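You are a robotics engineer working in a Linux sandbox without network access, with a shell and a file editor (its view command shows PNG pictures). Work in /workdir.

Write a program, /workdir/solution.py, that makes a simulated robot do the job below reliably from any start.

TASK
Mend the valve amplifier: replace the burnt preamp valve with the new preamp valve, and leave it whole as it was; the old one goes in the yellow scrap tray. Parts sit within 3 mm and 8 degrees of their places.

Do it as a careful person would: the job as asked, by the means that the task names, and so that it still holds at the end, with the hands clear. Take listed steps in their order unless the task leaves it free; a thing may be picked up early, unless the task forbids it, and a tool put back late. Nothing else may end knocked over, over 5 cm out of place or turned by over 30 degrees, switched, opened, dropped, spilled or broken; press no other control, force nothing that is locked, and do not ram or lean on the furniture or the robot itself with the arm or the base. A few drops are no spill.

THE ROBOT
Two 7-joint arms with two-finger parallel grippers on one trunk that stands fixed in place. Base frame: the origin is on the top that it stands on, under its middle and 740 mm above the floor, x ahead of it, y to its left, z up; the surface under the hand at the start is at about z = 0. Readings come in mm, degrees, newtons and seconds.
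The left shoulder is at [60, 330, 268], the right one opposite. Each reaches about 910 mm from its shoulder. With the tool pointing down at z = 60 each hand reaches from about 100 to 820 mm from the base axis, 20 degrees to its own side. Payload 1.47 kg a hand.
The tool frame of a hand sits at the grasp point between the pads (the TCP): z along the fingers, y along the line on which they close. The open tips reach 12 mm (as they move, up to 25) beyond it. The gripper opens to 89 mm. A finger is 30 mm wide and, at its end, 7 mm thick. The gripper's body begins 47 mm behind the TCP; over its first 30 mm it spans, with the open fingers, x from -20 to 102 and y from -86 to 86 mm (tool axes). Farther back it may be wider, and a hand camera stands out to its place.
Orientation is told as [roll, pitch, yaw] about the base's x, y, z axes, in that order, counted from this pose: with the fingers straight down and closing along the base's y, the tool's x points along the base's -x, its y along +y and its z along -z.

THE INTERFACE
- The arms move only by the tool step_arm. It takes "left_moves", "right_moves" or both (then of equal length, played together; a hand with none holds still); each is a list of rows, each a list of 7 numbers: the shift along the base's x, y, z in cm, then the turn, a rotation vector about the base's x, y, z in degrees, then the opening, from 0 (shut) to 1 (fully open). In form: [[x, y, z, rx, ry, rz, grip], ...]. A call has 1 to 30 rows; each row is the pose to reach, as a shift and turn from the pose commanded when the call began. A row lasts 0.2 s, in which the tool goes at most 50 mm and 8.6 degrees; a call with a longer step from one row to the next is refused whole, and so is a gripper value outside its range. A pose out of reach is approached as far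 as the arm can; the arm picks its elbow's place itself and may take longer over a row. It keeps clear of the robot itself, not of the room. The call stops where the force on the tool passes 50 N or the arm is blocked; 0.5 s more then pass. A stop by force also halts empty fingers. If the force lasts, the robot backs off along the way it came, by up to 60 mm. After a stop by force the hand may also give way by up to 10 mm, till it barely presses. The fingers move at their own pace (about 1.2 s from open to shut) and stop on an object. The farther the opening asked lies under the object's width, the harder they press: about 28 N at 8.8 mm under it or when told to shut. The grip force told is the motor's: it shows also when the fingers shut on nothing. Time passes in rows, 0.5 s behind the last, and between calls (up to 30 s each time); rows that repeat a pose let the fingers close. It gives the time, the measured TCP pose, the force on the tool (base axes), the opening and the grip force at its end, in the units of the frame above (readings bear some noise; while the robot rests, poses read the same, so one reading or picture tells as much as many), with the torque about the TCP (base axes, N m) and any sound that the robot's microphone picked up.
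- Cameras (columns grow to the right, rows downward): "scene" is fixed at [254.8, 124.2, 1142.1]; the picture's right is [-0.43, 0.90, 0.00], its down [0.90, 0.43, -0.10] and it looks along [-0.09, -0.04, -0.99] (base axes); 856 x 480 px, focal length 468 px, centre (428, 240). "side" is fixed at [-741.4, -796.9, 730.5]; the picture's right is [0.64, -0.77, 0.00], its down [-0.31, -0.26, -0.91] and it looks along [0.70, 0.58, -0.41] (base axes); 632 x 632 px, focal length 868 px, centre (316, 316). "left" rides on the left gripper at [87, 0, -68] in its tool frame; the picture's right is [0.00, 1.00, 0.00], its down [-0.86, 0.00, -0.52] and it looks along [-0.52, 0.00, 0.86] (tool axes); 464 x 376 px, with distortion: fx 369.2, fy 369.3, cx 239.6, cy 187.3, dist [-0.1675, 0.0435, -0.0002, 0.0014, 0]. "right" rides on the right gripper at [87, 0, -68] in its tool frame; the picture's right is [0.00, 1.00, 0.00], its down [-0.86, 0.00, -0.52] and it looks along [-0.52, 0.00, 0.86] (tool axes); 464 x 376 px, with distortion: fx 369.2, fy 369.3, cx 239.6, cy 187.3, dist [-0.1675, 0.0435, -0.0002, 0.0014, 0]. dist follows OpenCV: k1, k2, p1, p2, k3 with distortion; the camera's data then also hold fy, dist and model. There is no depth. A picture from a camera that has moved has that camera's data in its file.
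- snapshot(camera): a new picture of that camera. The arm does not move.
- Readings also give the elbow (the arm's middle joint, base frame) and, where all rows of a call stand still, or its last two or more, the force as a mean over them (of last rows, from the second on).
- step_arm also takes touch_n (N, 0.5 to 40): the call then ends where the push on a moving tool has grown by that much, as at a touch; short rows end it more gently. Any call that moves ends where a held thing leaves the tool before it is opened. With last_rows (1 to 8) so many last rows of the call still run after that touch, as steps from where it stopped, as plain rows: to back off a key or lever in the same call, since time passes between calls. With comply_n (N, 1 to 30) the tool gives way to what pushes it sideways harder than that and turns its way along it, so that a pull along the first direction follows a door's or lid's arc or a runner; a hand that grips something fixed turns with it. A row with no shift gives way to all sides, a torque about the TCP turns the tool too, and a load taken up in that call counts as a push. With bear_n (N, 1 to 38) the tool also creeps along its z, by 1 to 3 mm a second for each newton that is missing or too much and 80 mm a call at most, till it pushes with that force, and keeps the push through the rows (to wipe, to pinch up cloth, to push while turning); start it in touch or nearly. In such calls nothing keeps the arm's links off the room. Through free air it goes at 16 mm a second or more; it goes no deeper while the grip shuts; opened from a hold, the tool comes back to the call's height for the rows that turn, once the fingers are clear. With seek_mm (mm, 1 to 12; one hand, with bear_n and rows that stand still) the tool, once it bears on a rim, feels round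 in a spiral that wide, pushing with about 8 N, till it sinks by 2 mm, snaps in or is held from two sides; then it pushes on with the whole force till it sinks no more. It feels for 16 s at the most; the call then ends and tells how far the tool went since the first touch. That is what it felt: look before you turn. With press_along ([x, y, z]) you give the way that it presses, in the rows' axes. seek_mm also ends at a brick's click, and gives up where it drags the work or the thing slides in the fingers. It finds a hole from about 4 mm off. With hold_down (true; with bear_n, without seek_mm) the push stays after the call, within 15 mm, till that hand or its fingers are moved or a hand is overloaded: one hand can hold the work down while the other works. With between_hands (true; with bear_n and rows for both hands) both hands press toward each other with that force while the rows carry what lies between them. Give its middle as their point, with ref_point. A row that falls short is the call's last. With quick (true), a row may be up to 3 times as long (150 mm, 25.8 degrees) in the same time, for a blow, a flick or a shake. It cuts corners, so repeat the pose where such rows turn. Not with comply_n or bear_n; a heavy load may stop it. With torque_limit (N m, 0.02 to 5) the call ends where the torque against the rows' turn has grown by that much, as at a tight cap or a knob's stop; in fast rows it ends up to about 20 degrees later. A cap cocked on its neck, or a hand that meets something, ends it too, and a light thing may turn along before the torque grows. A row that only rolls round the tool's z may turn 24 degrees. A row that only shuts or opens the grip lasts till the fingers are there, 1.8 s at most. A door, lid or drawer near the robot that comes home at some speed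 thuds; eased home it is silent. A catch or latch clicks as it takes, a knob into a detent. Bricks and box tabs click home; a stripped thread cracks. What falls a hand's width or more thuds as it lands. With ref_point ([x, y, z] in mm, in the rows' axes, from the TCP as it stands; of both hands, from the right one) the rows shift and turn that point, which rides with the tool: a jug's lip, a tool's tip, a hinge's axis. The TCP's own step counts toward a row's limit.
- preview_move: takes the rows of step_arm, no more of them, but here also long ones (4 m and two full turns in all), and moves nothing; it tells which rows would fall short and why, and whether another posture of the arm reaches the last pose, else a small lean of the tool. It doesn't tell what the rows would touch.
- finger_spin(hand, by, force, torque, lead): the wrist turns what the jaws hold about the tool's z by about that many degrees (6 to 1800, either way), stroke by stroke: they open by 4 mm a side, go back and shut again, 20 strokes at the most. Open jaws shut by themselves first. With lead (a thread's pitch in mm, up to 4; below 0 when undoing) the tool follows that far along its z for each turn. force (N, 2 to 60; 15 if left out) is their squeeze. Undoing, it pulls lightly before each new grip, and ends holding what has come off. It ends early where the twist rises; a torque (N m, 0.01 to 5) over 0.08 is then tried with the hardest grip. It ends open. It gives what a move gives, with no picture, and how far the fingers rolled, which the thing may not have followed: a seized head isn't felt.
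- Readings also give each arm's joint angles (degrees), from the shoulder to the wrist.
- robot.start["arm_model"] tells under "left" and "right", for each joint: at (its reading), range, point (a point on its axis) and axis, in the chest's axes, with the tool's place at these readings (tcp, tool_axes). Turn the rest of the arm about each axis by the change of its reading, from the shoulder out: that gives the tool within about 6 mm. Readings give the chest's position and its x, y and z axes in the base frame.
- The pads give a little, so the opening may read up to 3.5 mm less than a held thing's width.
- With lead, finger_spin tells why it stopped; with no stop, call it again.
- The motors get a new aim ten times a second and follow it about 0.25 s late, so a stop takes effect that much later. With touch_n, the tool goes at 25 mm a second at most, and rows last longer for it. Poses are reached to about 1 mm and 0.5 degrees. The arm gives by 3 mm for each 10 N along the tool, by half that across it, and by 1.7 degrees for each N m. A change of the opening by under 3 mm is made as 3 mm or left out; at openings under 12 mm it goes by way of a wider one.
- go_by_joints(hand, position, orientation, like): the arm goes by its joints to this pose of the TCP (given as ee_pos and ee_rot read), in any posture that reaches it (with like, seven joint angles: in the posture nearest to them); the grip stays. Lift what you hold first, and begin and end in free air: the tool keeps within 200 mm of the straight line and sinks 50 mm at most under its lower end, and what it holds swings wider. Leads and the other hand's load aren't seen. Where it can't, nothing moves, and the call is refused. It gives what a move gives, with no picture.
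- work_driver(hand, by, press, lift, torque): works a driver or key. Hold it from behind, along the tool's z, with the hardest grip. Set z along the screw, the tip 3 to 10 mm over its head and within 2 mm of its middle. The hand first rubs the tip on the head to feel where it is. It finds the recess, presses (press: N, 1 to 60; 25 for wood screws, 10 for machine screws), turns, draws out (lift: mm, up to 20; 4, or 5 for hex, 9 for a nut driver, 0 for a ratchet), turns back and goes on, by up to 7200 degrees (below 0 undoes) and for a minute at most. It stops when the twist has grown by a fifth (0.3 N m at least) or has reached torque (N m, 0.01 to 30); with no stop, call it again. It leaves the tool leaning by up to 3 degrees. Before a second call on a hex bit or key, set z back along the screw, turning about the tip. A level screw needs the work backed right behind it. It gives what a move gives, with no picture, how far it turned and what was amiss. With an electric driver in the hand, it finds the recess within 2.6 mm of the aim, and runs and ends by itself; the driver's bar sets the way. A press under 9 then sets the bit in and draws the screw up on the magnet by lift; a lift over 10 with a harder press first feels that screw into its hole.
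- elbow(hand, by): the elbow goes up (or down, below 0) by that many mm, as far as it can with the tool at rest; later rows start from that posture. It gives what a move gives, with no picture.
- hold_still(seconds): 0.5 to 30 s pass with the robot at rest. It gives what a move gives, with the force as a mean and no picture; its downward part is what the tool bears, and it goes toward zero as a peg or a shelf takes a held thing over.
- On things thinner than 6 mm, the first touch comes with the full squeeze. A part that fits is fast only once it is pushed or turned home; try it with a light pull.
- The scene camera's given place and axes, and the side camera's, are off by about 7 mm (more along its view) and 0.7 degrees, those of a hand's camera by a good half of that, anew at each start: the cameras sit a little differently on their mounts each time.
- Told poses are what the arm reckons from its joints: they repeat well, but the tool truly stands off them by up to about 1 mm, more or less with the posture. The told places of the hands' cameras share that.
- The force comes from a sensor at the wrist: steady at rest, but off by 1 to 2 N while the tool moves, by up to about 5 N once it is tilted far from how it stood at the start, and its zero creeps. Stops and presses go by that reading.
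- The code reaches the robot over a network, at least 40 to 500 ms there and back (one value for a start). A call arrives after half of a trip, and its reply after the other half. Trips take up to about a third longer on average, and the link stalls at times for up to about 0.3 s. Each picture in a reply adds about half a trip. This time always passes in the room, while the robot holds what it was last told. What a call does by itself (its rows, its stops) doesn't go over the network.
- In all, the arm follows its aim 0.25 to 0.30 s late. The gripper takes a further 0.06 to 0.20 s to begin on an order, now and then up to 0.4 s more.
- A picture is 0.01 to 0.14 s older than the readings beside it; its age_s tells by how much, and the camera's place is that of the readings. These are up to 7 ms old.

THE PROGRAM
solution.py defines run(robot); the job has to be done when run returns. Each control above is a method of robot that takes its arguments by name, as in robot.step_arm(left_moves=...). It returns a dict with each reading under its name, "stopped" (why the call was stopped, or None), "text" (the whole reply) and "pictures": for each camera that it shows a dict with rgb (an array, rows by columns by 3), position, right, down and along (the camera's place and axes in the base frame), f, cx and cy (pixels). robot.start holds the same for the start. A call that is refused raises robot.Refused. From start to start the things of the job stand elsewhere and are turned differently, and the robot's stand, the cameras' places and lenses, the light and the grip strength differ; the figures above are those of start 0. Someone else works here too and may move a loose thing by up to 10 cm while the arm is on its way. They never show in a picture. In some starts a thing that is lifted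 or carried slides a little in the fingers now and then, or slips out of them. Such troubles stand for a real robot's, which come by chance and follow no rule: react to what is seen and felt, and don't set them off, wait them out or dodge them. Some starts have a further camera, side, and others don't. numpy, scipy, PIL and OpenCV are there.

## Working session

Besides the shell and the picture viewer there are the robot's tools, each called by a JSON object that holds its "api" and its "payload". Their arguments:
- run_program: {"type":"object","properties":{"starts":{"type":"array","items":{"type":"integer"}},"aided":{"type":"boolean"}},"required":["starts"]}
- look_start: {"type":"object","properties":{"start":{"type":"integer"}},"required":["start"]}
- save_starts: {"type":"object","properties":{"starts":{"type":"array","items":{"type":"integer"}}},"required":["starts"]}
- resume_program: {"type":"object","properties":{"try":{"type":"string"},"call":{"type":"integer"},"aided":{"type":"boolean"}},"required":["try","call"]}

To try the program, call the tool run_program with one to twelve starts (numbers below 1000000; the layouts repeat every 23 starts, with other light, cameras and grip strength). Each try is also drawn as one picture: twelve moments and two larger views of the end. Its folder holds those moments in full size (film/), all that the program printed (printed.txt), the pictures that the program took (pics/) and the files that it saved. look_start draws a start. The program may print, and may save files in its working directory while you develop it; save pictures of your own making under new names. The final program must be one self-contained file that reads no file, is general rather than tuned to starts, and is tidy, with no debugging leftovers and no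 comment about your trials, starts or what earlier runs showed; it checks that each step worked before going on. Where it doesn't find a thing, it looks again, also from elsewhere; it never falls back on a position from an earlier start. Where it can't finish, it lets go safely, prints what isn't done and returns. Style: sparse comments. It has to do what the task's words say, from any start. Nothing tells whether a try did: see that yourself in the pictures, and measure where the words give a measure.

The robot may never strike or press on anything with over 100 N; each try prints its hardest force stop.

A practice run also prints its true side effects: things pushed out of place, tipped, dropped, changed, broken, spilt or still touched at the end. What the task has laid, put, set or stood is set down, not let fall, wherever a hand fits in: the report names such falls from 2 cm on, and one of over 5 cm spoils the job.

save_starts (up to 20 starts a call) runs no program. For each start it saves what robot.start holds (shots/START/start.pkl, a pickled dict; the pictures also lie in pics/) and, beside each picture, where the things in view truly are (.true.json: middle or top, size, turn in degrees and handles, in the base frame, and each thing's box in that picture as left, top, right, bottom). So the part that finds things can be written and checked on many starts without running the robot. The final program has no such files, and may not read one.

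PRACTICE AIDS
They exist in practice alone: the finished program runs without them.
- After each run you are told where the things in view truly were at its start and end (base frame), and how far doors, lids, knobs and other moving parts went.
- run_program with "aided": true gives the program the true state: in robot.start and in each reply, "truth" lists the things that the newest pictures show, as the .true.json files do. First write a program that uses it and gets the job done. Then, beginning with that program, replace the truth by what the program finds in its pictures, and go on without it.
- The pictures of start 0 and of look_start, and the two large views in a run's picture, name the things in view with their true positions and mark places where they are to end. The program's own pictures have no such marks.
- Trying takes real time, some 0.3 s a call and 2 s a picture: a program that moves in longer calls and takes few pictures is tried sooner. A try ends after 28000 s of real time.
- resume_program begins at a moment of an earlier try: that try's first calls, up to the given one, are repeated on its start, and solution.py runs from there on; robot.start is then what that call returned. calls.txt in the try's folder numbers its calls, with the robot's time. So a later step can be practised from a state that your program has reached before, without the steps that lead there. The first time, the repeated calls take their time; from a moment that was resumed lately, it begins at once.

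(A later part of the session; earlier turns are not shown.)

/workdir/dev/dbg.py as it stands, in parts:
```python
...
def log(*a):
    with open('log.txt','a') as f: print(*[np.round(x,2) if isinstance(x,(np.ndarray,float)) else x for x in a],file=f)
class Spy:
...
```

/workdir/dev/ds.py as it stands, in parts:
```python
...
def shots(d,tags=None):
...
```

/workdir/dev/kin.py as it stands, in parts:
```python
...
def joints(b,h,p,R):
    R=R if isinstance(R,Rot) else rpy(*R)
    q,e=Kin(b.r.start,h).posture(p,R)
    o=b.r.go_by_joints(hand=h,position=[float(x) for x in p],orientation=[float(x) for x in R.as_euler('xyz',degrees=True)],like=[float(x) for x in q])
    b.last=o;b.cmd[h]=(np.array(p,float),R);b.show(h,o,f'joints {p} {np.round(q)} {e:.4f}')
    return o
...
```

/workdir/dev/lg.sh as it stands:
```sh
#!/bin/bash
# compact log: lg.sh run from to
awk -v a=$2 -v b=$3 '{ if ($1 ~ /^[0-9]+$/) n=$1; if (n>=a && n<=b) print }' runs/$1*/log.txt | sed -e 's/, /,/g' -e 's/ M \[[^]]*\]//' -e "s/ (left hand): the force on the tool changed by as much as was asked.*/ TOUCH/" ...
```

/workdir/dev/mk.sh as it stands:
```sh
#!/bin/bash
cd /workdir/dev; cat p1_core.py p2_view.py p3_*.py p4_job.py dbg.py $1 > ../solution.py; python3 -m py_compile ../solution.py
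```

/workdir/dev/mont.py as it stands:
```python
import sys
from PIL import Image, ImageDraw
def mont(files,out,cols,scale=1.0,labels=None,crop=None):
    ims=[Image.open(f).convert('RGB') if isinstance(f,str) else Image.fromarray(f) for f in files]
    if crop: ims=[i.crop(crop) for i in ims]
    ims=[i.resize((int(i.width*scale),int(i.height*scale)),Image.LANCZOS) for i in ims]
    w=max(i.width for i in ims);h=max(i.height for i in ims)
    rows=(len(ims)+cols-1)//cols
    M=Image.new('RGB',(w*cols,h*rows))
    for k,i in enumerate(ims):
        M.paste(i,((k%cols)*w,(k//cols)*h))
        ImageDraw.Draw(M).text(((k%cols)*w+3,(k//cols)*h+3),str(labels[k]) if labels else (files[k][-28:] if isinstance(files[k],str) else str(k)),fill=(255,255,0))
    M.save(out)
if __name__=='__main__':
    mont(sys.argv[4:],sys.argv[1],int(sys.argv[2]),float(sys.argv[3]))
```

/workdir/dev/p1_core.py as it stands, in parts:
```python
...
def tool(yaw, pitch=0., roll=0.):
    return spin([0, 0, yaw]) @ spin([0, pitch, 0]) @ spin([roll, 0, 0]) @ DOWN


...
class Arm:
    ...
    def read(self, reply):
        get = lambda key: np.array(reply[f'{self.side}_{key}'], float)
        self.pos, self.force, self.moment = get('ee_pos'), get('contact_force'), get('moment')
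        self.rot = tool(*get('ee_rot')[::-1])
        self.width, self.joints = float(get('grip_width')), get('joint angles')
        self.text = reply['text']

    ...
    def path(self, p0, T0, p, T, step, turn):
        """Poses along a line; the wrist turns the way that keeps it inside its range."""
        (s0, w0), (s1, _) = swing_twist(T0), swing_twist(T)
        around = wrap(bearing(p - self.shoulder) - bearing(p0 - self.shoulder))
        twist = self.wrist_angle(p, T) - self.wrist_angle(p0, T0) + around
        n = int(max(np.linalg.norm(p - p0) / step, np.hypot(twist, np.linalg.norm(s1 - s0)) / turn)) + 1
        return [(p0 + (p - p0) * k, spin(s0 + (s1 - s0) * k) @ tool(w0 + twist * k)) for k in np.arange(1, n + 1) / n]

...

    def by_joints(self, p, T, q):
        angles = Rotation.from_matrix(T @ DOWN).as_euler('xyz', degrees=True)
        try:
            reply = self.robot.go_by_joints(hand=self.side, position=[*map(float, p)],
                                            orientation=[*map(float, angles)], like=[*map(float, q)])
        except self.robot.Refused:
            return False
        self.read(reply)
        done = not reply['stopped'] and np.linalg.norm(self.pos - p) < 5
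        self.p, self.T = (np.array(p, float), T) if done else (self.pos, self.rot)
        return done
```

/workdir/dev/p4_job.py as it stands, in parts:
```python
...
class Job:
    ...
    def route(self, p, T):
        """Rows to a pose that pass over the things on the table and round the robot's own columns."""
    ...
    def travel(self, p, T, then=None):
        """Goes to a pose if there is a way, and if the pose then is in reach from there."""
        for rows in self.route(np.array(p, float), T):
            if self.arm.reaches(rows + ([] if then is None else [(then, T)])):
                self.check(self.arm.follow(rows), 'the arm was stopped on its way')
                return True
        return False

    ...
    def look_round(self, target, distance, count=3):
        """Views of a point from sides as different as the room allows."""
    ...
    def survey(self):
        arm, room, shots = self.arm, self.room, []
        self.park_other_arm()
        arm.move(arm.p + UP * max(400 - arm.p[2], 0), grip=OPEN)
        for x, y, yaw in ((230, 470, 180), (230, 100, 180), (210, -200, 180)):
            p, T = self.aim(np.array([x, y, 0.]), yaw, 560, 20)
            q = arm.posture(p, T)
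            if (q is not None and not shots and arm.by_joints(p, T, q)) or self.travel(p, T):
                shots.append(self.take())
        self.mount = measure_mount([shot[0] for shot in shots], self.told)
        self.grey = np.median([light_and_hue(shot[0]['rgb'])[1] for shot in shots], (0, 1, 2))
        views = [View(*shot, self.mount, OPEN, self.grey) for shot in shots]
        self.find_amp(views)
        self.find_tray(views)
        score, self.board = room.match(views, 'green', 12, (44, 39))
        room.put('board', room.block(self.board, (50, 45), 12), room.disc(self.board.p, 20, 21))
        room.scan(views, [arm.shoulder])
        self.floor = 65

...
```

```bash
cd /workdir; dev/lg.sh 009_start3 0 200 200 | grep -v preview | grep -v snap | cut -c1-170 | head -100
```

```text
1 go_b r t 2.5 [606.4,-377.9,326.7] [9.5,29.6,-91.3] F [-0.7,0.5,0.5] w 88.8 J [99,-33,-97,95,-3,70,-87]  
2 go_b r t 4.4 [611.1,-516.0,407.9] [15.4,2.1,-108.2] F [0.4,-0.3,0.0] w 88.8 J [140,-10,-157,80,-2,74,-88]  
4 5.3 [411.9,210.0,400.1] [-0.1,-0.1,0.0] F [-0.2,-0.2,0.0] w 88.8 J [87,-33,-46,106,-23,97,-137]  
5 go_b l t 9.3 [249.7,30.3,400.6] [-0.2,0.1,150.1] F [0.2,0.1,0.1] w 88.8 J [59,-22,-1,110,0,91,28]  
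7 go_b l t 12.4 [159.9,-120.0,329.5] [0.1,-0.1,-120.1] F [0.1,0.3,0.1] w 88.8 J [69,-3,7,104,0,79,136]  
9 go_b l t 14.5 [190.0,-200.7,330.0] [0.2,0.1,180.0] F [-0.1,0.1,0.4] w 88.8 J [73,13,2,83,0,83,76]  
12 16.4 [183.1,-101.2,188.1] [-0.1,0.1,179.0] F [-0.1,-0.1,0.2] w 88.8 J [70,-1,3,125,0,56,73]  
15 18.4 [177.0,-81.3,187.8] [0.1,0.1,-146.1] F [0.4,0.1,-0.1] w 88.8 J [69,-5,5,129,0,55,107]  
18 20.8 [153.3,-65.8,188.9] [0.2,-0.1,-98.0] F [0.0,-0.1,0.1] w 88.8 J [66,-9,10,134,1,55,157]  
21 22.4 [147.2,-101.3,122.1] [0.2,-0.1,-98.2] F [0.1,-0.1,0.3] w 88.8 J [66,3,12,132,-1,44,161]  
24 24.6 [148.3,-101.2,122.0] [0.2,-0.1,-135.9] F [0.0,0.0,0.1] w 88.8 J [64,3,14,132,-1,44,123]  
27 26.9 [148.3,-101.3,121.7] [0.1,0.0,178.7] F [-0.1,0.3,0.2] w 88.8 J [62,3,16,132,-1,44,78]  
29 28.8 [148.0,-100.1,299.8] [0.2,0.0,178.8] F [-0.1,-0.1,-0.3] w 88.8 J [60,-8,16,113,2,74,75]  
31 31.5 [171.8,117.3,346.2] [0.1,0.2,-119.9] F [0.0,0.1,0.2] w 88.8 J [47,-47,8,135,6,91,113]  
34 34.5 [165.7,66.1,285.0] [-0.2,0.0,169.8] F [0.3,0.3,0.0] w 88.8 J [68,-38,0,141,0,77,58]  
37 37.6 [144.9,76.7,232.1] [0.0,0.1,90.0] F [0.1,0.1,0.2] w 88.8 J [88,-43,-14,151,-10,71,-8]  
40 40.8 [124.3,66.4,284.6] [-0.1,-0.1,10.1] F [0.0,0.3,0.1] w 88.8 J [112,-47,-25,142,-18,82,-72]  
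42 43.7 [135.2,69.6,229.8] [0.2,-0.2,90.0] F [0.1,0.4,0.3] w 39.7 J [89,-42,-13,151,-9,70,-7]  
43 46.3 [135.4,70.3,178.7] [0.2,-0.2,89.9] F [0.0,0.3,0.2] w 39.7 J [89,-39,-15,158,-10,61,-7] {'touch_n': 5} 
45 48.0 [135.0,70.3,178.8] [0.2,-0.2,89.9] F [-1.8,-0.3,-0.2] w 12.0 J [89,-39,-15,158,-10,61,-6]  
47 50.0 [134.6,70.5,199.8] [0.2,-0.2,89.9] F [0.0,0.5,-3.1] w 12.0 J [89,-40,-14,155,-10,65,-7]  ['heard: pop']
48 51.8 [134.9,70.4,279.3] [0.2,-0.2,89.8] F [0.0,0.1,-3.0] w 12.0 J [90,-42,-12,143,-8,79,-7]  
50 54.5 [289.9,250.6,279.4] [0.1,-0.2,89.9] F [-0.2,0.0,-3.0] w 12.0 J [75,-63,-34,144,-30,93,-33]  
51 56.9 [290.4,450.8,279.6] [0.0,0.0,89.9] F [0.0,0.4,-2.9] w 12.0 J [59,-83,-41,139,-46,113,-58]  
52 59.0 [189.9,600.2,279.9] [0.0,-0.1,89.9] F [0.4,-0.1,-3.1] w 12.0 J [45,-96,-40,131,-57,130,-84]  
53 61.2 [190.0,599.9,124.3] [0.0,-0.1,89.8] F [0.2,0.2,-3.1] w 12.0 J [20,-95,-68,151,-73,105,-97]  
55 62.9 [190.0,599.7,118.5] [0.0,-0.2,89.8] F [0.1,0.0,-2.1] w 12.0 J [19,-96,-69,152,-74,105,-97]  
56 64.3 [190.1,600.1,118.7] [0.0,0.0,89.9] F [-0.1,0.1,0.2] w 39.7 J [20,-95,-69,151,-74,105,-97]  
57 65.7 [190.0,599.4,230.7] [0.0,-0.1,89.9] F [0.2,0.1,-0.4] w 39.7 J [26,-87,-51,140,-57,111,-95]  
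59 68.6 [300.4,400.3,229.8] [0.0,0.0,89.9] F [-0.1,0.2,-0.2] w 39.7 J [47,-70,-43,150,-40,92,-62]  
60 70.4 [279.5,200.6,229.7] [0.1,-0.2,89.9] F [-0.1,0.2,0.2] w 39.7 J [65,-51,-27,152,-22,76,-37]  
61 72.8 [135.2,126.2,220.5] [0.1,0.1,89.9] F [0.2,0.2,-0.1] w 39.7 J [76,-55,-5,159,-4,75,-15]  
63 75.9 [152.0,112.9,196.2] [-0.2,-0.2,170.0] F [-0.3,0.2,-0.2] w 39.7 J [55,-49,10,160,8,68,48]  
66 79.0 [135.6,108.3,178.3] [0.1,-0.1,89.9] F [-0.3,0.0,0.1] w 39.7 J [75,-48,-4,163,-3,64,-15]  
69 82.6 [128.4,115.5,179.0] [-0.2,0.1,0.1] F [-0.1,0.3,0.1] w 39.7 J [97,-55,-23,164,-19,69,-89]  
71 83.7 [135.4,126.2,150.4] [-0.1,0.1,0.1] F [-0.2,0.2,0.0] w 42.4 J [94,-55,-25,169,-22,65,-91]  
73 85.9 [135.6,126.0,112.5] [-0.1,0.1,0.1] F [-0.3,0.0,-0.1] w 42.4 J [93,-51,-29,173,-26,56,-90] {'touch_n': 5} 
75 87.4 [135.4,126.0,112.5] [-0.2,0.1,0.1] F [-0.2,0.2,-0.1] w 26.0 J [93,-51,-29,173,-26,56,-90]  ['heard: pop']
77 89.3 [135.4,125.8,136.0] [-0.2,0.1,0.1] F [0.0,0.5,-0.3] w 26.0 J [93,-54,-26,170,-24,62,-90]  
78 90.9 [135.6,126.2,200.7] [-0.2,0.1,0.1] F [-0.1,0.2,-0.4] w 26.0 J [96,-58,-22,162,-19,75,-90]  
80 93.6 [280.9,199.8,200.0] [0.0,0.1,59.7] F [0.2,0.3,-0.1] w 25.6 J [67,-51,-32,156,-25,72,-65]  
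81 96.3 [280.1,450.8,199.8] [0.0,-0.2,120.2] F [0.5,0.6,-0.4] w 25.6 J [27,-65,-44,155,-39,83,-49]  
82 98.2 [280.1,450.0,60.3] [-0.1,-0.1,120.2] F [-0.1,0.0,0.1] w 25.6 J [29,-53,-71,167,-63,58,-44]  
83 99.8 [280.4,449.5,51.9] [-0.1,-0.1,120.1] F [-0.4,0.1,0.5] w 25.6 J [30,-51,-73,167,-65,56,-43] {'touch_n': 2} ["stopped in row 5 TOUCH
84 101.2 [280.4,449.5,51.9] [-0.1,-0.1,120.1] F [-0.2,0.5,0.0] w 41.6 J [30,-51,-73,167,-65,56,-43]  
85 102.4 [280.0,449.9,130.3] [-0.3,-0.1,120.1] F [0.0,0.2,-0.3] w 41.6 J [25,-62,-54,163,-49,72,-48]  
87 104.4 [279.9,450.2,199.1] [-0.1,-0.1,120.2] F [-0.3,0.3,-0.4] w 41.6 J [27,-65,-44,155,-39,83,-49]  
88 106.6 [279.0,200.5,198.9] [0.3,-0.2,60.1] F [-0.1,0.4,0.0] w 41.6 J [68,-51,-32,156,-26,72,-64]  
89 109.0 [134.6,126.8,199.6] [-0.1,0.1,0.1] F [0.2,0.2,0.1] w 41.6 J [95,-58,-21,162,-18,75,-91]  
90 110.2 [134.9,127.1,148.9] [0.0,0.0,0.1] F [-0.2,0.4,-0.2] w 41.6 J [94,-56,-25,169,-23,65,-90]  
92 112.5 [134.8,126.8,109.3] [0.0,0.0,0.1] F [-0.6,0.5,-0.4] w 41.6 J [92,-50,-28,173,-26,56,-90] {'touch_n': 5} 
94 114.2 [134.7,126.6,109.6] [-0.2,0.0,0.1] F [0.4,-1.9,0.4] w 21.6 J [92,-50,-28,173,-26,55,-90]  
96 116.5 [134.6,127.2,123.9] [-0.1,0.0,0.1] F [-0.1,0.3,-0.3] w 21.6 J [93,-53,-27,172,-24,59,-90]  ['heard: pop']
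97 118.3 [134.7,127.2,199.3] [-0.1,0.0,0.1] F [-0.3,0.2,-0.2] w 21.6 J [95,-59,-21,162,-19,75,-90]  
99 121.3 [260.2,-99.7,199.2] [0.0,0.0,59.9] F [-0.2,0.2,-0.1] w 21.6 J [94,2,-29,118,1,58,-56]  
100 123.5 [265.6,-281.9,169.6] [0.0,0.3,89.9] F [0.2,-0.1,0.1] w 21.6 J [89,40,-27,73,18,70,-28]  
102 124.4 [264.9,-281.5,168.9] [0.1,0.3,89.8] F [-0.2,0.4,-0.1] w 21.6 J [89,40,-27,73,18,70,-28]  
103 126.2 [265.2,-281.9,60.0] [0.1,0.3,89.8] F [-0.2,0.5,-0.1] w 21.2 J [89,47,-25,79,22,57,-30]  
104 127.7 [265.3,-281.2,52.5] [0.1,0.3,89.8] F [-0.1,0.3,0.6] w 21.2 J [89,48,-24,80,22,56,-30] {'touch_n': 2} ["stopped in row 5 TOUCH
105 128.9 [265.3,-281.2,52.4] [0.1,0.3,89.8] F [-0.1,0.3,0.0] w 39.9 J [89,48,-24,80,22,56,-30]  
106 130.5 [264.7,-281.7,170.3] [0.0,0.3,89.8] F [-0.1,0.4,-0.2] w 39.9 J [88,40,-25,73,17,70,-27]  
108 133.4 [219.0,-180.1,219.6] [0.1,0.2,169.9] F [-0.3,0.0,-0.3] w 39.9 J [113,17,-46,102,13,65,53]  
valve {'name': 'new preamp valve','centre': [148.0,-101.0,27.0],'size': [21.0,21.0,54.0],'yaw': -39.0,'tilt': 0,'foot_top_z': [0.0,54.0]}
110 136.3 [146.8,-101.3,177.4] [0.3,-0.1,-111.0] F [-0.1,0.2,0.0] w 42.8 J [130,-3,-50,128,-3,53,150]  
111 138.5 [146.8,-101.4,93.9] [0.3,0.0,-111.1] F [0.0,0.6,0.1] w 42.8 J [131,10,-52,133,12,40,138]  
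valve {'name': 'new preamp valve','centre': [148.0,-101.0,27.0],'size': [21.0,21.0,54.0],'yaw': -39.0,'tilt': 0,'foot_top_z': [0.0,54.0]}
113 141.0 [147.6,-101.5,48.2] [0.3,0.0,-111.1] F [-0.6,0.4,0.1] w 42.8 J [125,18,-45,134,22,34,131] {'touch_n': 3} 
115 142.8 [147.4,-101.6,48.3] [-0.1,-0.1,-111.1] F [-0.2,0.1,-0.1] w 20.8 J [124,18,-45,134,23,35,130]  
117 144.3 [147.2,-101.0,78.2] [-0.1,-0.1,-111.1] F [-0.2,0.3,-0.1] w 20.8 J [127,13,-49,133,16,38,135]  
118 145.9 [187.7,-91.8,168.4] [-0.2,-0.1,-111.1] F [-0.2,0.4,-0.4] w 20.8 J [127,-2,-53,128,-2,52,143]  
120 148.8 [283.8,-120.9,179.8] [-0.3,-0.1,169.9] F [0.0,0.4,-0.1] w 20.8 J [112,14,-51,113,13,58,43]  
121 150.8 [284.4,-121.1,56.6] [-0.2,-0.1,170.1] F [-0.1,0.2,0.1] w 20.8 J [104,28,-42,119,27,43,34]  
122 152.4 [284.0,-120.9,48.2] [-0.2,-0.1,170.1] F [-0.1,0.4,0.7] w 20.8 J [103,29,-41,119,28,42,33] {'touch_n': 2} ["stopped in row 5 TOUCH
123 153.8 [284.0,-120.9,48.1] [-0.2,-0.1,170.1] F [0.1,0.3,0.2] w 41.6 J [103,29,-41,119,28,42,33]  
124 155.0 [284.1,-120.2,128.7] [0.1,0.1,170.1] F [0.0,0.2,0.1] w 41.6 J [108,18,-47,117,17,50,40]  
126 158.0 [286.3,-117.6,124.0] [-0.1,0.2,-120.0] F [-0.5,0.4,0.2] w 41.6 J [119,25,-60,117,27,53,103]  
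129 161.7 [286.8,-121.1,124.5] [0.0,0.0,149.8] F [-0.3,0.4,0.5] w 41.6 J [105,19,-44,117,17,50,20]  
132 165.1 [284.1,-122.0,124.2] [-0.2,-0.1,60.0] F [-0.2,0.5,0.1] w 41.6 J [91,15,-29,117,9,48,-63]  
135 168.5 [283.1,-118.6,124.1] [0.0,0.0,-30.1] F [-0.1,0.6,0.5] w 41.6 J [79,13,-17,118,5,48,-150]  
valve {'name': 'new preamp valve','centre': [284.0,-121.0,27.0],'size': [21.0,21.0,54.0],'yaw': -118.0,'tilt': 0,'foot_top_z': [0.0,54.0]} -207.94
137 169.4 [283.8,-120.6,128.3] [0.1,0.1,-28.0] F [-0.1,0.4,0.3] w 41.6 J [80,13,-17,117,5,49,-148]  
138 170.6 [284.7,-120.5,93.2] [0.0,0.1,-28.0] F [-0.2,0.5,0.2] w 41.6 J [81,17,-19,119,8,44,-150]  
140 173.1 [283.7,-120.5,47.3] [0.1,0.1,-28.1] F [-0.2,0.5,0.3] w 41.6 J [79,23,-16,120,10,38,-151] {'touch_n': 3} 
142 174.6 [283.8,-120.4,47.5] [0.1,0.1,-28.0] F [-0.3,0.2,0.2] w 21.2 J [79,22,-16,120,10,38,-151]  
144 176.1 [283.9,-120.5,77.8] [0.0,0.1,-28.0] F [0.0,0.4,-0.1] w 21.2 J [80,19,-17,119,8,42,-150]  
146 178.2 [284.1,-120.3,199.9] [0.1,0.1,-28.0] F [-0.1,0.2,0.2] w 21.2 J [79,8,-16,112,2,60,-146]  
147 181.2 [135.4,126.9,199.4] [0.1,0.0,0.1] F [-0.2,0.3,0.2] w 21.2 J [77,-54,-6,162,-6,72,-104]  
148 182.8 [135.4,126.3,149.9] [0.2,0.0,0.1] F [-0.1,0.4,0.1] w 21.2 J [77,-51,-7,169,-7,62,-104]  
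150 184.8 [135.3,126.4,120.9] [0.2,0.0,0.0] F [-0.2,0.8,0.4] w 21.2 J [76,-48,-8,173,-7,55,-104]  
valve {'name': 'new preamp valve','centre': [135.0,127.0,101.0],'size': [21.0,21.0,54.0],'yaw': -90.0,'tilt': 0,'foot_top_z': [73.0,128.0]}
152 186.5 [134.5,125.4,116.8] [0.1,0.1,0.0] F [-1.1,0.0,0.5] w 21.2 J [76,-47,-8,173,-7,53,-104] {'touch_n': 4} ["stopped in row 5 TOUCH
valve {'name': 'new preamp valve','centre': [135.0,126.0,88.0],'size': [21.0,21.0,54.0],'yaw': -90.0,'tilt': 0,'foot_top_z': [61.0,116.0]}
155 191.0 [134.9,125.3,108.7] [0.1,0.2,0.0] F [-3.3,1.4,7.6] w 21.2 J [76,-46,-8,174,-7,51,-104]  
156 192.6 [134.8,125.4,108.7] [0.1,0.1,0.1] F [-0.3,0.4,0.3] w 39.7 J [76,-46,-8,174,-7,51,-104]  
157 193.8 [135.2,127.0,142.8] [0.1,0.0,0.0] F [-0.3,0.5,-0.1] w 39.7 J [76,-51,-7,170,-7,60,-104]  
159 194.9 [134.6,127.0,193.2] [0.0,0.0,0.1] F [0.0,0.2,0.0] w 39.7 J [77,-55,-6,163,-5,71,-104]  
160 197.3 [280.4,201.4,193.5] [0.0,0.2,60.2] F [-0.4,0.2,0.0] w 39.7 J [47,-45,-15,158,-12,65,-78]  
161 200.3 [280.8,450.8,193.3] [-0.1,0.1,120.0] F [-0.2,0.2,0.3] w 42.8 J [9,-52,-33,157,-27,72,-63]  
162 202.5 [280.7,451.7,92.7] [-0.1,0.1,120.0] F [-0.4,0.2,0.0] w 42.8 J [8,-40,-44,168,-36,48,-62]  
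164 203.4 [280.7,451.7,92.8] [-0.1,0.1,120.0] F [-0.4,0.2,0.0] w 42.8 J [8,-40,-43,168,-36,48,-62]  
```

```bash
cd /workdir/dev; python3 - <<'E'
import re
s=open('p1_core.py').read()
s=s.replace('''    def by_joints(self''','''    def raise_elbow(self):
        if abs(self.joints[2]) > 35:
            try:
                self.read(self.robot.elbow(hand=self.side, by=120))
            except self.robot.Refused:
                pass

    def by_joints(self''')
open('p1_core.py','w').write(s)
s=open('p4_job.py').read()
s=s.replace('''            if (q is not None and not shots and arm.by_joints(p, T, q)) or self.travel(p, T):''','''            if (q is not None and arm.by_joints(p, T, q)) or self.travel(p, T):''')
s=s.replace('''        for rows in self.route(np.array(p, float), T):
''','''        self.arm.raise_elbow()
        for rows in self.route(np.array(p, float), T):
''')
open('p4_job.py','w').write(s)
E
cat > a2.py <<'E'

def run(robot):
    robot=Spy(robot); robot.last=robot.start
    job=Job(robot); robot.tag='survey'; job.survey()
    log('board',job.board.p,job.board.yaw)
    robot.tag='vfar'; job.look_round(job.board.p+[0,0,25],340)
    V=np.array(robot.truth['new preamp valve']['centre'],float)
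    robot.tag='vnear'; job.look_round(V,210)
    robot.tag='cage'; job.look_round(job.amp([0,0,150]),230)
    job.travel(np.array([260,520,200.]),tool(90)); job.travel(np.array([260,520,120.]),tool(90))
    job.travel(np.array([260,-200,120.]),tool(90));job.travel(np.array([260,-200,100.]),tool(90))
E
./mk.sh a2.py
```

```text
(no output)
```

{"api": "run_program", "payload": {"starts": [18], "aided": true}}

```text
start 18: the program ran to its end; ended at 44 s after 36 calls; force stops 0; side effects: none; picture: runs/011_start18/film.png
truly, at the start (base frame, mm): new preamp valve middle [35.0, -217.0, 10.0], turned 95.0 degrees; valve cage middle [135.0, 20.0, 115.0], turned -90.0 degrees; yellow scrap tray top [265.0, -332.0, 4.0], turned 90.0 degrees; amplifier leaflet middle [447.0, 123.0, 133.0], turned -94.0 degrees; valve amplifier middle [158.0, 20.0, 59.0], turned -90.0 degrees
truly, at the end (base frame, mm): new preamp valve middle [35.0, -217.0, 10.0], turned 95.0 degrees; valve cage middle [135.0, 20.0, 115.0], turned -90.0 degrees; yellow scrap tray top [265.0, -332.0, 4.0], turned 90.0 degrees; blue mini plug middle [374.0, -188.0, 5.0], turned 90.0 degrees; blue mini plug middle [374.0, -222.0, 5.0], turned 90.0 degrees; blue mini plug middle [374.0, -152.0, 5.0], turned 90.0 degrees; blue mini plug middle [374.0, -258.0, 5.0], turned 90.0 degrees; yellow scrap tray middle [265.0, -332.0, 13.0], turned -90.0 degrees; spare valve board middle [126.0, -211.0, 11.0], turned -80.0 degrees; blue mini plug middle [374.0, -292.0, 5.0], turned 90.0 degrees; blue mini plug middle [374.0, -328.0, 5.0], turned 90.0 degrees; blue harness lead middle [449.0, -310.0, 2.0]; valve amplifier middle [158.0, 20.0, 59.0], turned -90.0 degrees;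 amplifier leaflet middle [447.0, 123.0, 133.0], turned -94.0 degrees
```

```bash
cd /workdir; dev/lg.sh 011_start18 3 100 230
```

```text
3 5.2 [317.4,39.7,410.3] [0.0,0.0,-0.1] F [0.2,0.2,0.0] w 88.8 J [37,-15,9,102,2,92,-134]  
4 go_b l t 7.9 [280.3,471.1,455.3] [0.3,20.1,-179.9] F [0.5,-0.2,0.1] w 88.8 J [-35,-49,-4,123,9,90,-37]  
5 snap survey
6 go_b l t 10.7 [280.6,99.7,456.2] [-0.2,19.8,179.8] F [0.7,-0.2,0.0] w 88.8 J [50,-36,5,115,-13,88,53]  
7 snap survey
8 go_b l t 13.1 [260.8,-199.8,455.8] [-0.2,20.0,179.9] F [1.0,-0.4,-0.2] w 88.8 J [78,20,0,55,-19,99,73]  
9 snap survey
amp 0.43954042 [133.73  24.15  -0.29] 0.61
tray 0.9080067 [ 261. -327.    0.] -2
board [ 126. -207.    0.] -78
10 preview every row is in reach
11 17.9 [168.8,-122.3,250.3] [0.2,0.1,-119.7] F [0.3,0.0,0.5] w 88.8 J [75,-1,0,115,0,66,136]  
12 snap vfar
13 preview every row is in reach
14 21.3 [218.8,-225.8,250.2] [-0.1,-0.1,165.0] F [0.1,-0.4,0.3] w 88.8 J [72,20,1,86,0,73,59]  
15 snap vfar
16 preview left hand would fall short: row 5,6 (row 5: the arm is stretched; short by 10.0 mm and 3.0 degrees; no clear posture reaches the last pose from here; it does with the to
17 preview left hand would fall short: row 3,4,5,6 (row 3: the arm is stretched; short by 4.0 mm and 1.0 degrees; no clear posture reaches the last pose from here; it does with t
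18 preview left hand would fall short: row 4,5,6,7 (row 4: the arm is stretched; short by 30.0 mm and 7.0 degrees; no clear posture reaches the last pose from here; it does with 
19 preview left hand would fall short: row 3,4,5,6,7,8,9,10 (row 3: the arm is stretched; short by 9.0 mm and 1.0 degrees; no clear posture reaches the last pose from here; i
20 preview every row is in reach
21 23.5 [210.7,-249.5,250.0] [-0.1,-0.1,150.1] F [0.1,-0.3,0.3] w 88.8 J [72,25,4,79,-1,75,46]  
22 snap vfar
23 preview every row is in reach
24 27.2 [66.7,-150.2,201.1] [0.0,-0.1,-120.0] F [0.2,-0.4,0.2] w 88.8 J [85,3,3,117,0,59,149]  
25 snap vnear
26 preview every row is in reach
27 33.1 [259.5,519.6,199.9] [0.1,0.2,89.8] F [0.0,-0.7,0.4] w 88.8 J [47,-97,-52,147,-60,115,-71]  
28 34.0 [259.7,519.6,200.3] [0.0,0.1,90.0] F [0.1,-0.5,0.4] w 88.8 J [47,-97,-52,147,-60,115,-71]  
29 elbo l t 35.2 [259.7,519.7,200.4] [0.1,0.0,90.0] F [-0.1,-0.2,0.1] w 88.8 J [29,-74,-52,149,-50,93,-84] {'by': 120} 
30 preview every row is in reach
31 36.8 [259.9,519.9,120.5] [0.0,0.1,90.0] F [-0.1,-0.3,0.5] w 88.8 J [26,-74,-66,157,-62,84,-83]  
32 elbo l t 38.0 [260.1,519.9,120.6] [0.1,0.0,89.9] F [0.2,-0.4,0.4] w 88.8 J [10,-49,-55,160,-45,61,-98] {'by': 120} 
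33 preview every row is in reach
34 42.8 [259.9,-200.4,120.0] [0.0,0.0,89.9] F [0.0,-0.5,0.6] w 88.8 J [66,24,3,102,-1,52,-19]  
35 preview every row is in reach
36 44.0 [260.2,-199.8,99.9] [0.0,0.1,89.9] F [0.0,-0.2,0.4] w 88.8 J [66,26,3,103,-2,50,-19]  
```

```bash
cd /workdir; python3 - <<'E'
import sys; sys.path.insert(0,'dev')
from ds import *
S=shots('009_start3'); 
tags=['cage','preclose','cagegrip','cageup','cagepark','open','shieldover','shieldgrip','shieldpark','oldover','tray','insert']
ims=[];lab=[]
for t in tags:
    L=[p for p in S if p['tag']==t]; p=L[2] if t=='cage' else L[1] if t=='open' else L[0]
    ims.append(np.clip(p['pic']['rgb']*1.4,0,255).astype(np.uint8)); lab.append(t)
mont(ims,'/tmp/a.png',4,1,lab)
E
```

```text
(no output)
```

View /tmp/a.png

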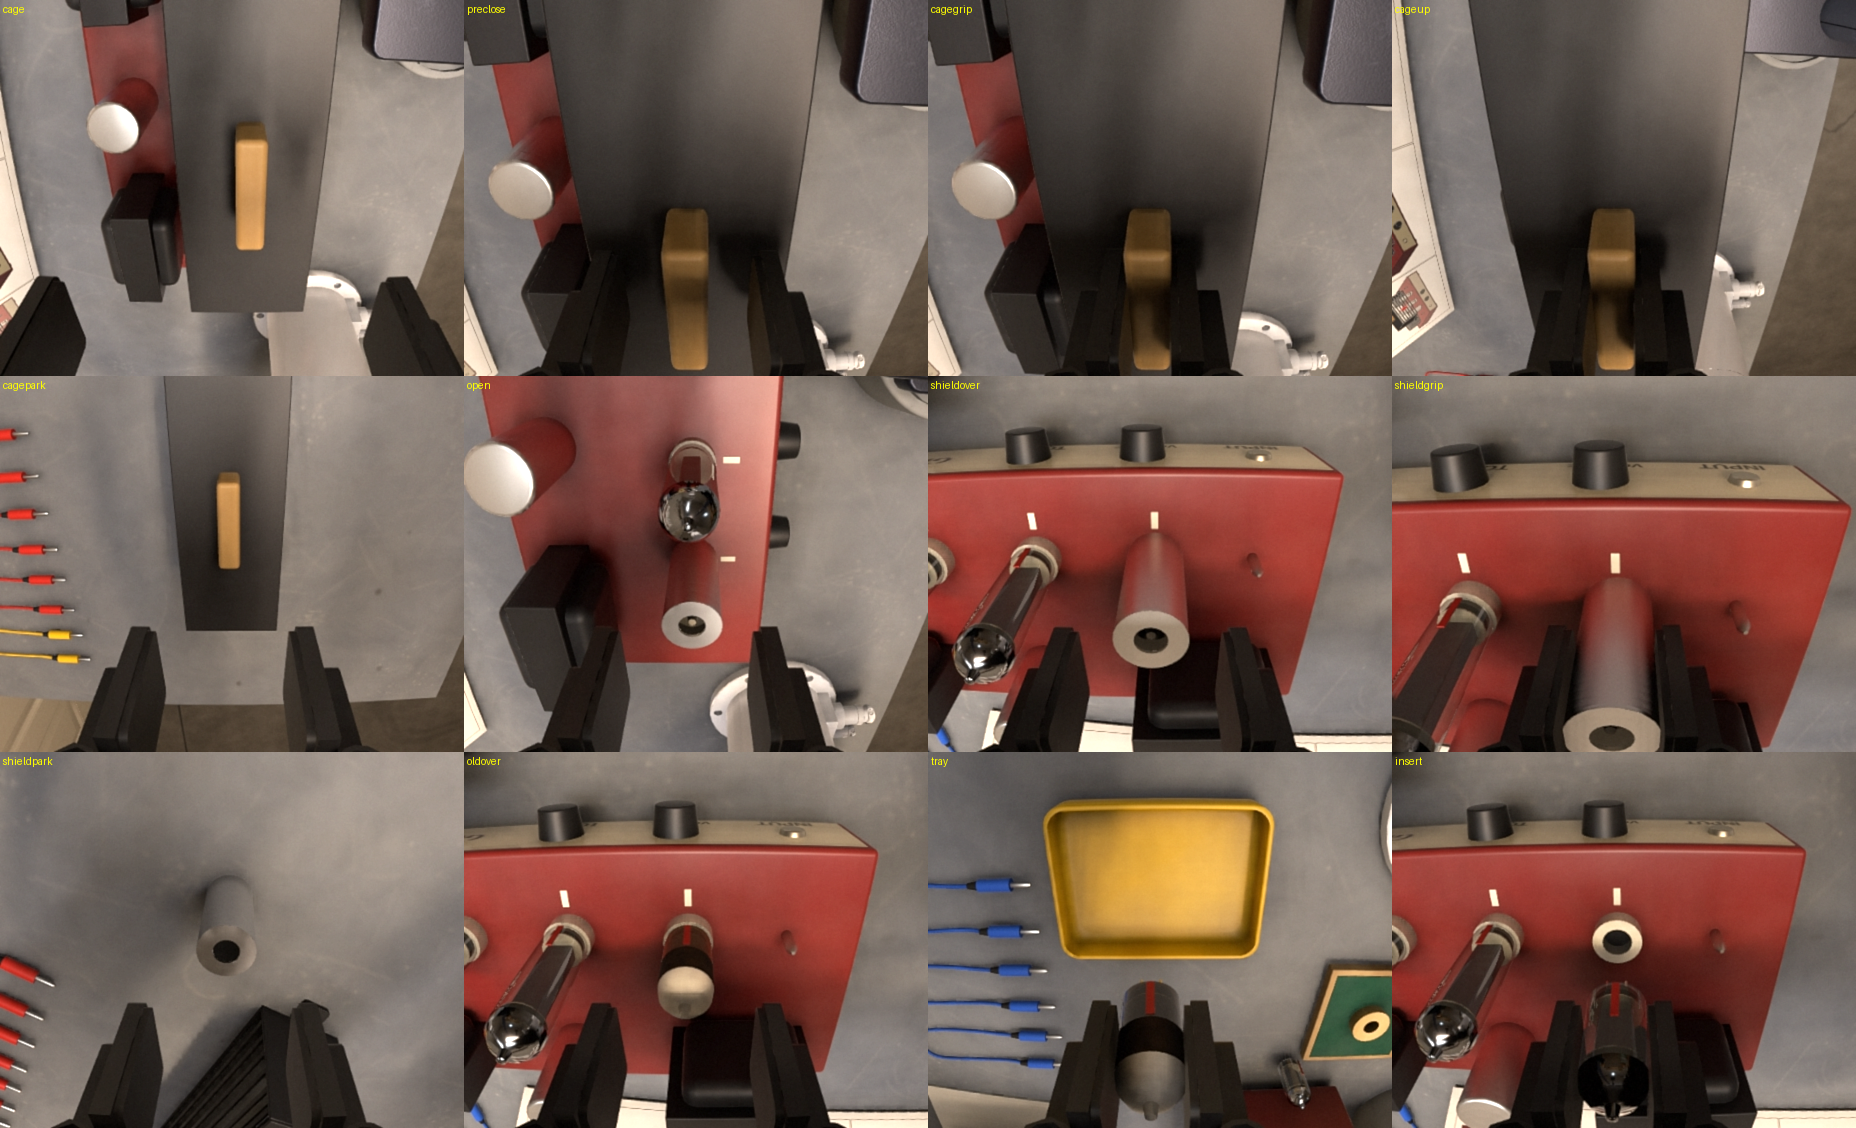

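```bash
cd /workdir; grep -l "left the tool" runs/*/log.txt; f=$(grep -l "left the tool" runs/*/log.txt | head -1); grep -B4 -A2 "left the tool" $f | cut -c1-330; python3 - <<E
import sys; sys.path.insert(0,'dev')
from ds import *
d='$f'.split('/')[1]
S=shots(d); ims=[];lab=[]
for p in S:
    t=p['t'].get('valve shield')
    if t and t['tilt']>10:
        print(p['n'],p['tag'],t); ims.append(np.clip(p['pic']['rgb']*1.4,0,255).astype(np.uint8)); lab.append(p['tag'])
mont(ims[:4],'/tmp/a.png',4,1,lab)
E
```

```text
runs/009_start16/log.txt
69 step l t 79.8 [134.7, 76.2, 134.8] [-0.1, 0.1, 0.0] F [-0.2, -0.2, 0.0] M [0.04, -0.02, 0.01] w 26.0 J [98, -38, -26, 163, -20, 53, -90]  ['heard: pop']
70 step l t 81.3 [134.4, 76.5, 200.1] [-0.1, 0.1, 0.0] F [0.3, -0.4, -0.2] M [0.06, 0.04, 0.01] w 26.0 J [99, -45, -22, 156, -17, 67, -90]  
71 snap shieldup
72 step l t 83.7 [280.3, 200.3, 200.4] [-0.1, 0.0, 60.0] F [0.1, 0.1, 0.0] M [-0.01, -0.03, 0.02] w 26.0 J [66, -51, -31, 156, -25, 71, -65]  
73 step l t 85.0 [279.6, 285.0, 199.6] [0.0, 0.0, 80.3] F [-0.3, -0.4, -0.2] M [0.07, -0.03, 0.0] w 0.0 J [51, -62, -32, 160, -28, 79, -59]  ['heard: thud', 'stopped in row 4 (left hand): the held thing left the tool; the commanded pose is now the measured one']
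74 step l t 87.5 [280.0, 450.1, 60.1] [0.0, 0.1, 80.3] F [-0.1, -0.3, 0.0] M [0.05, -0.02, 0.0] w 0.0 J [31, -57, -73, 166, -65, 62, -82]  
75 step l t 89.3 [280.3, 449.8, 45.3] [0.0, 0.0, 80.3] F [-0.3, -0.2, 0.1] M [0.03, -0.04, 0.01] w 0.0 J [33, -55, -77, 166, -69, 59, -81] {'touch_n': 2} 
--
157 step l t 192.6 [277.0, 242.0, 45.5] [0.0, 0.0, 119.8] F [0.1, -0.2, 0.3] M [0.02, 0.02, 0.01] w 42.8 J [38, -25, -22, 175, -19, 29, -25] {'touch_n': 3} 
158 snap preclose
159 step l t 194.3 [279.3, 241.3, 49.8] [-0.2, 0.2, 119.8] F [-0.6, -0.9, 10.6] M [0.13, 0.06, 0.01] w 0.0 J [38, -26, -22, 175, -19, 30, -25]  
160 snap shieldgrip
161 step l t 195.4 [276.6, 242.3, 87.9] [0.0, 0.1, 119.8] F [-0.2, 0.0, 0.2] M [0.01, -0.01, 0.0] w 0.0 J [38, -38, -21, 173, -18, 44, -25]  ['stopped in row 3 (left hand): the held thing left the tool; the commanded pose is now the measured one']
162 step l t 197.6 [280.4, 200.3, 200.5] [-0.2, 0.1, 59.5] F [0.0, 0.2, 0.3] M [-0.02, -0.01, 0.0] w 0.0 J [58, -48, -24, 157, -19, 69, -71]  
163 step l t 199.8 [134.3, 75.8, 199.7] [0.2, 0.2, -0.4] F [0.2, 0.0, 0.2] M [0.0, 0.02, 0.0] w 0.0 J [90, -42, -15, 156, -11, 66, -96]  
83 oldover {'name': 'valve shield', 'centre': [277.0, 242.0, 13.0], 'size': [26.0, 26.0, 57.0], 'yaw': 45.0, 'tilt': 90, 'foot_top_z': [-2.0, 28.0]}
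85 preclose {'name': 'valve shield', 'centre': [277.0, 242.0, 13.0], 'size': [26.0, 26.0, 57.0], 'yaw': 45.0, 'tilt': 90, 'foot_top_z': [-2.0, 28.0]}
87 oldgrip {'name': 'valve shield', 'centre': [277.0, 242.0, 13.0], 'size': [26.0, 26.0, 57.0], 'yaw': 45.0, 'tilt': 90, 'foot_top_z': [-2.0, 28.0]}
90 oldup {'name': 'valve shield', 'centre': [277.0, 242.0, 13.0], 'size': [26.0, 26.0, 57.0], 'yaw': 45.0, 'tilt': 90, 'foot_top_z': [-2.0, 28.0]}
141 insert {'name': 'valve shield', 'centre': [277.0, 242.0, 13.0], 'size': [26.0, 26.0, 57.0], 'yaw': 45.0, 'tilt': 90, 'foot_top_z': [-2.0, 28.0]}
143 insert {'name': 'valve shield', 'centre': [277.0, 242.0, 13.0], 'size': [26.0, 26.0, 57.0], 'yaw': 45.0, 'tilt': 90, 'foot_top_z': [-2.0, 28.0]}
146 pushed {'name': 'valve shield', 'centre': [277.0, 242.0, 13.0], 'size': [26.0, 26.0, 57.0], 'yaw': 45.0, 'tilt': 90, 'foot_top_z': [-2.0, 28.0]}
150 seated {'name': 'valve shield', 'centre': [277.0, 242.0, 13.0], 'size': [26.0, 26.0, 57.0], 'yaw': 45.0, 'tilt': 90, 'foot_top_z': [-2.0, 28.0]}
158 preclose {'name': 'valve shield', 'centre': [277.0, 242.0, 13.0], 'size': [26.0, 26.0, 57.0], 'yaw': 45.0, 'tilt': 90, 'foot_top_z': [-2.0, 28.0]}
160 shieldgrip {'name': 'valve shield', 'centre': [280.0, 243.0, 13.0], 'size': [26.0, 26.0, 57.0], 'yaw': 31.0, 'tilt': 90, 'foot_top_z': [-2.0, 28.0]}
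165 shieldup {'name': 'valve shield', 'centre': [278.0, 242.0, 13.0], 'size': [26.0, 26.0, 57.0], 'yaw': 31.0, 'tilt': 90, 'foot_top_z': [-3.0, 29.0]}
169 shieldover {'name': 'valve shield', 'centre': [278.0, 242.0, 13.0], 'size': [26.0, 26.0, 57.0], 'yaw': 31.0, 'tilt': 90, 'foot_top_z': [-3.0, 29.0]}
184 cageup {'name': 'valve shield', 'centre': [278.0, 242.0, 13.0], 'size': [26.0, 26.0, 57.0], 'yaw': 31.0, 'tilt': 90, 'foot_top_z': [-3.0, 29.0]}
186 cagelow {'name': 'valve shield', 'centre': [278.0, 242.0, 13.0], 'size': [26.0, 26.0, 57.0], 'yaw': 31.0, 'tilt': 90, 'foot_top_z': [-3.0, 29.0]}
190 done {'name': 'valve shield', 'centre': [278.0, 242.0, 13.0], 'size': [26.0, 26.0, 57.0], 'yaw': 31.0, 'tilt': 90, 'foot_top_z': [-3.0, 29.0]}
```

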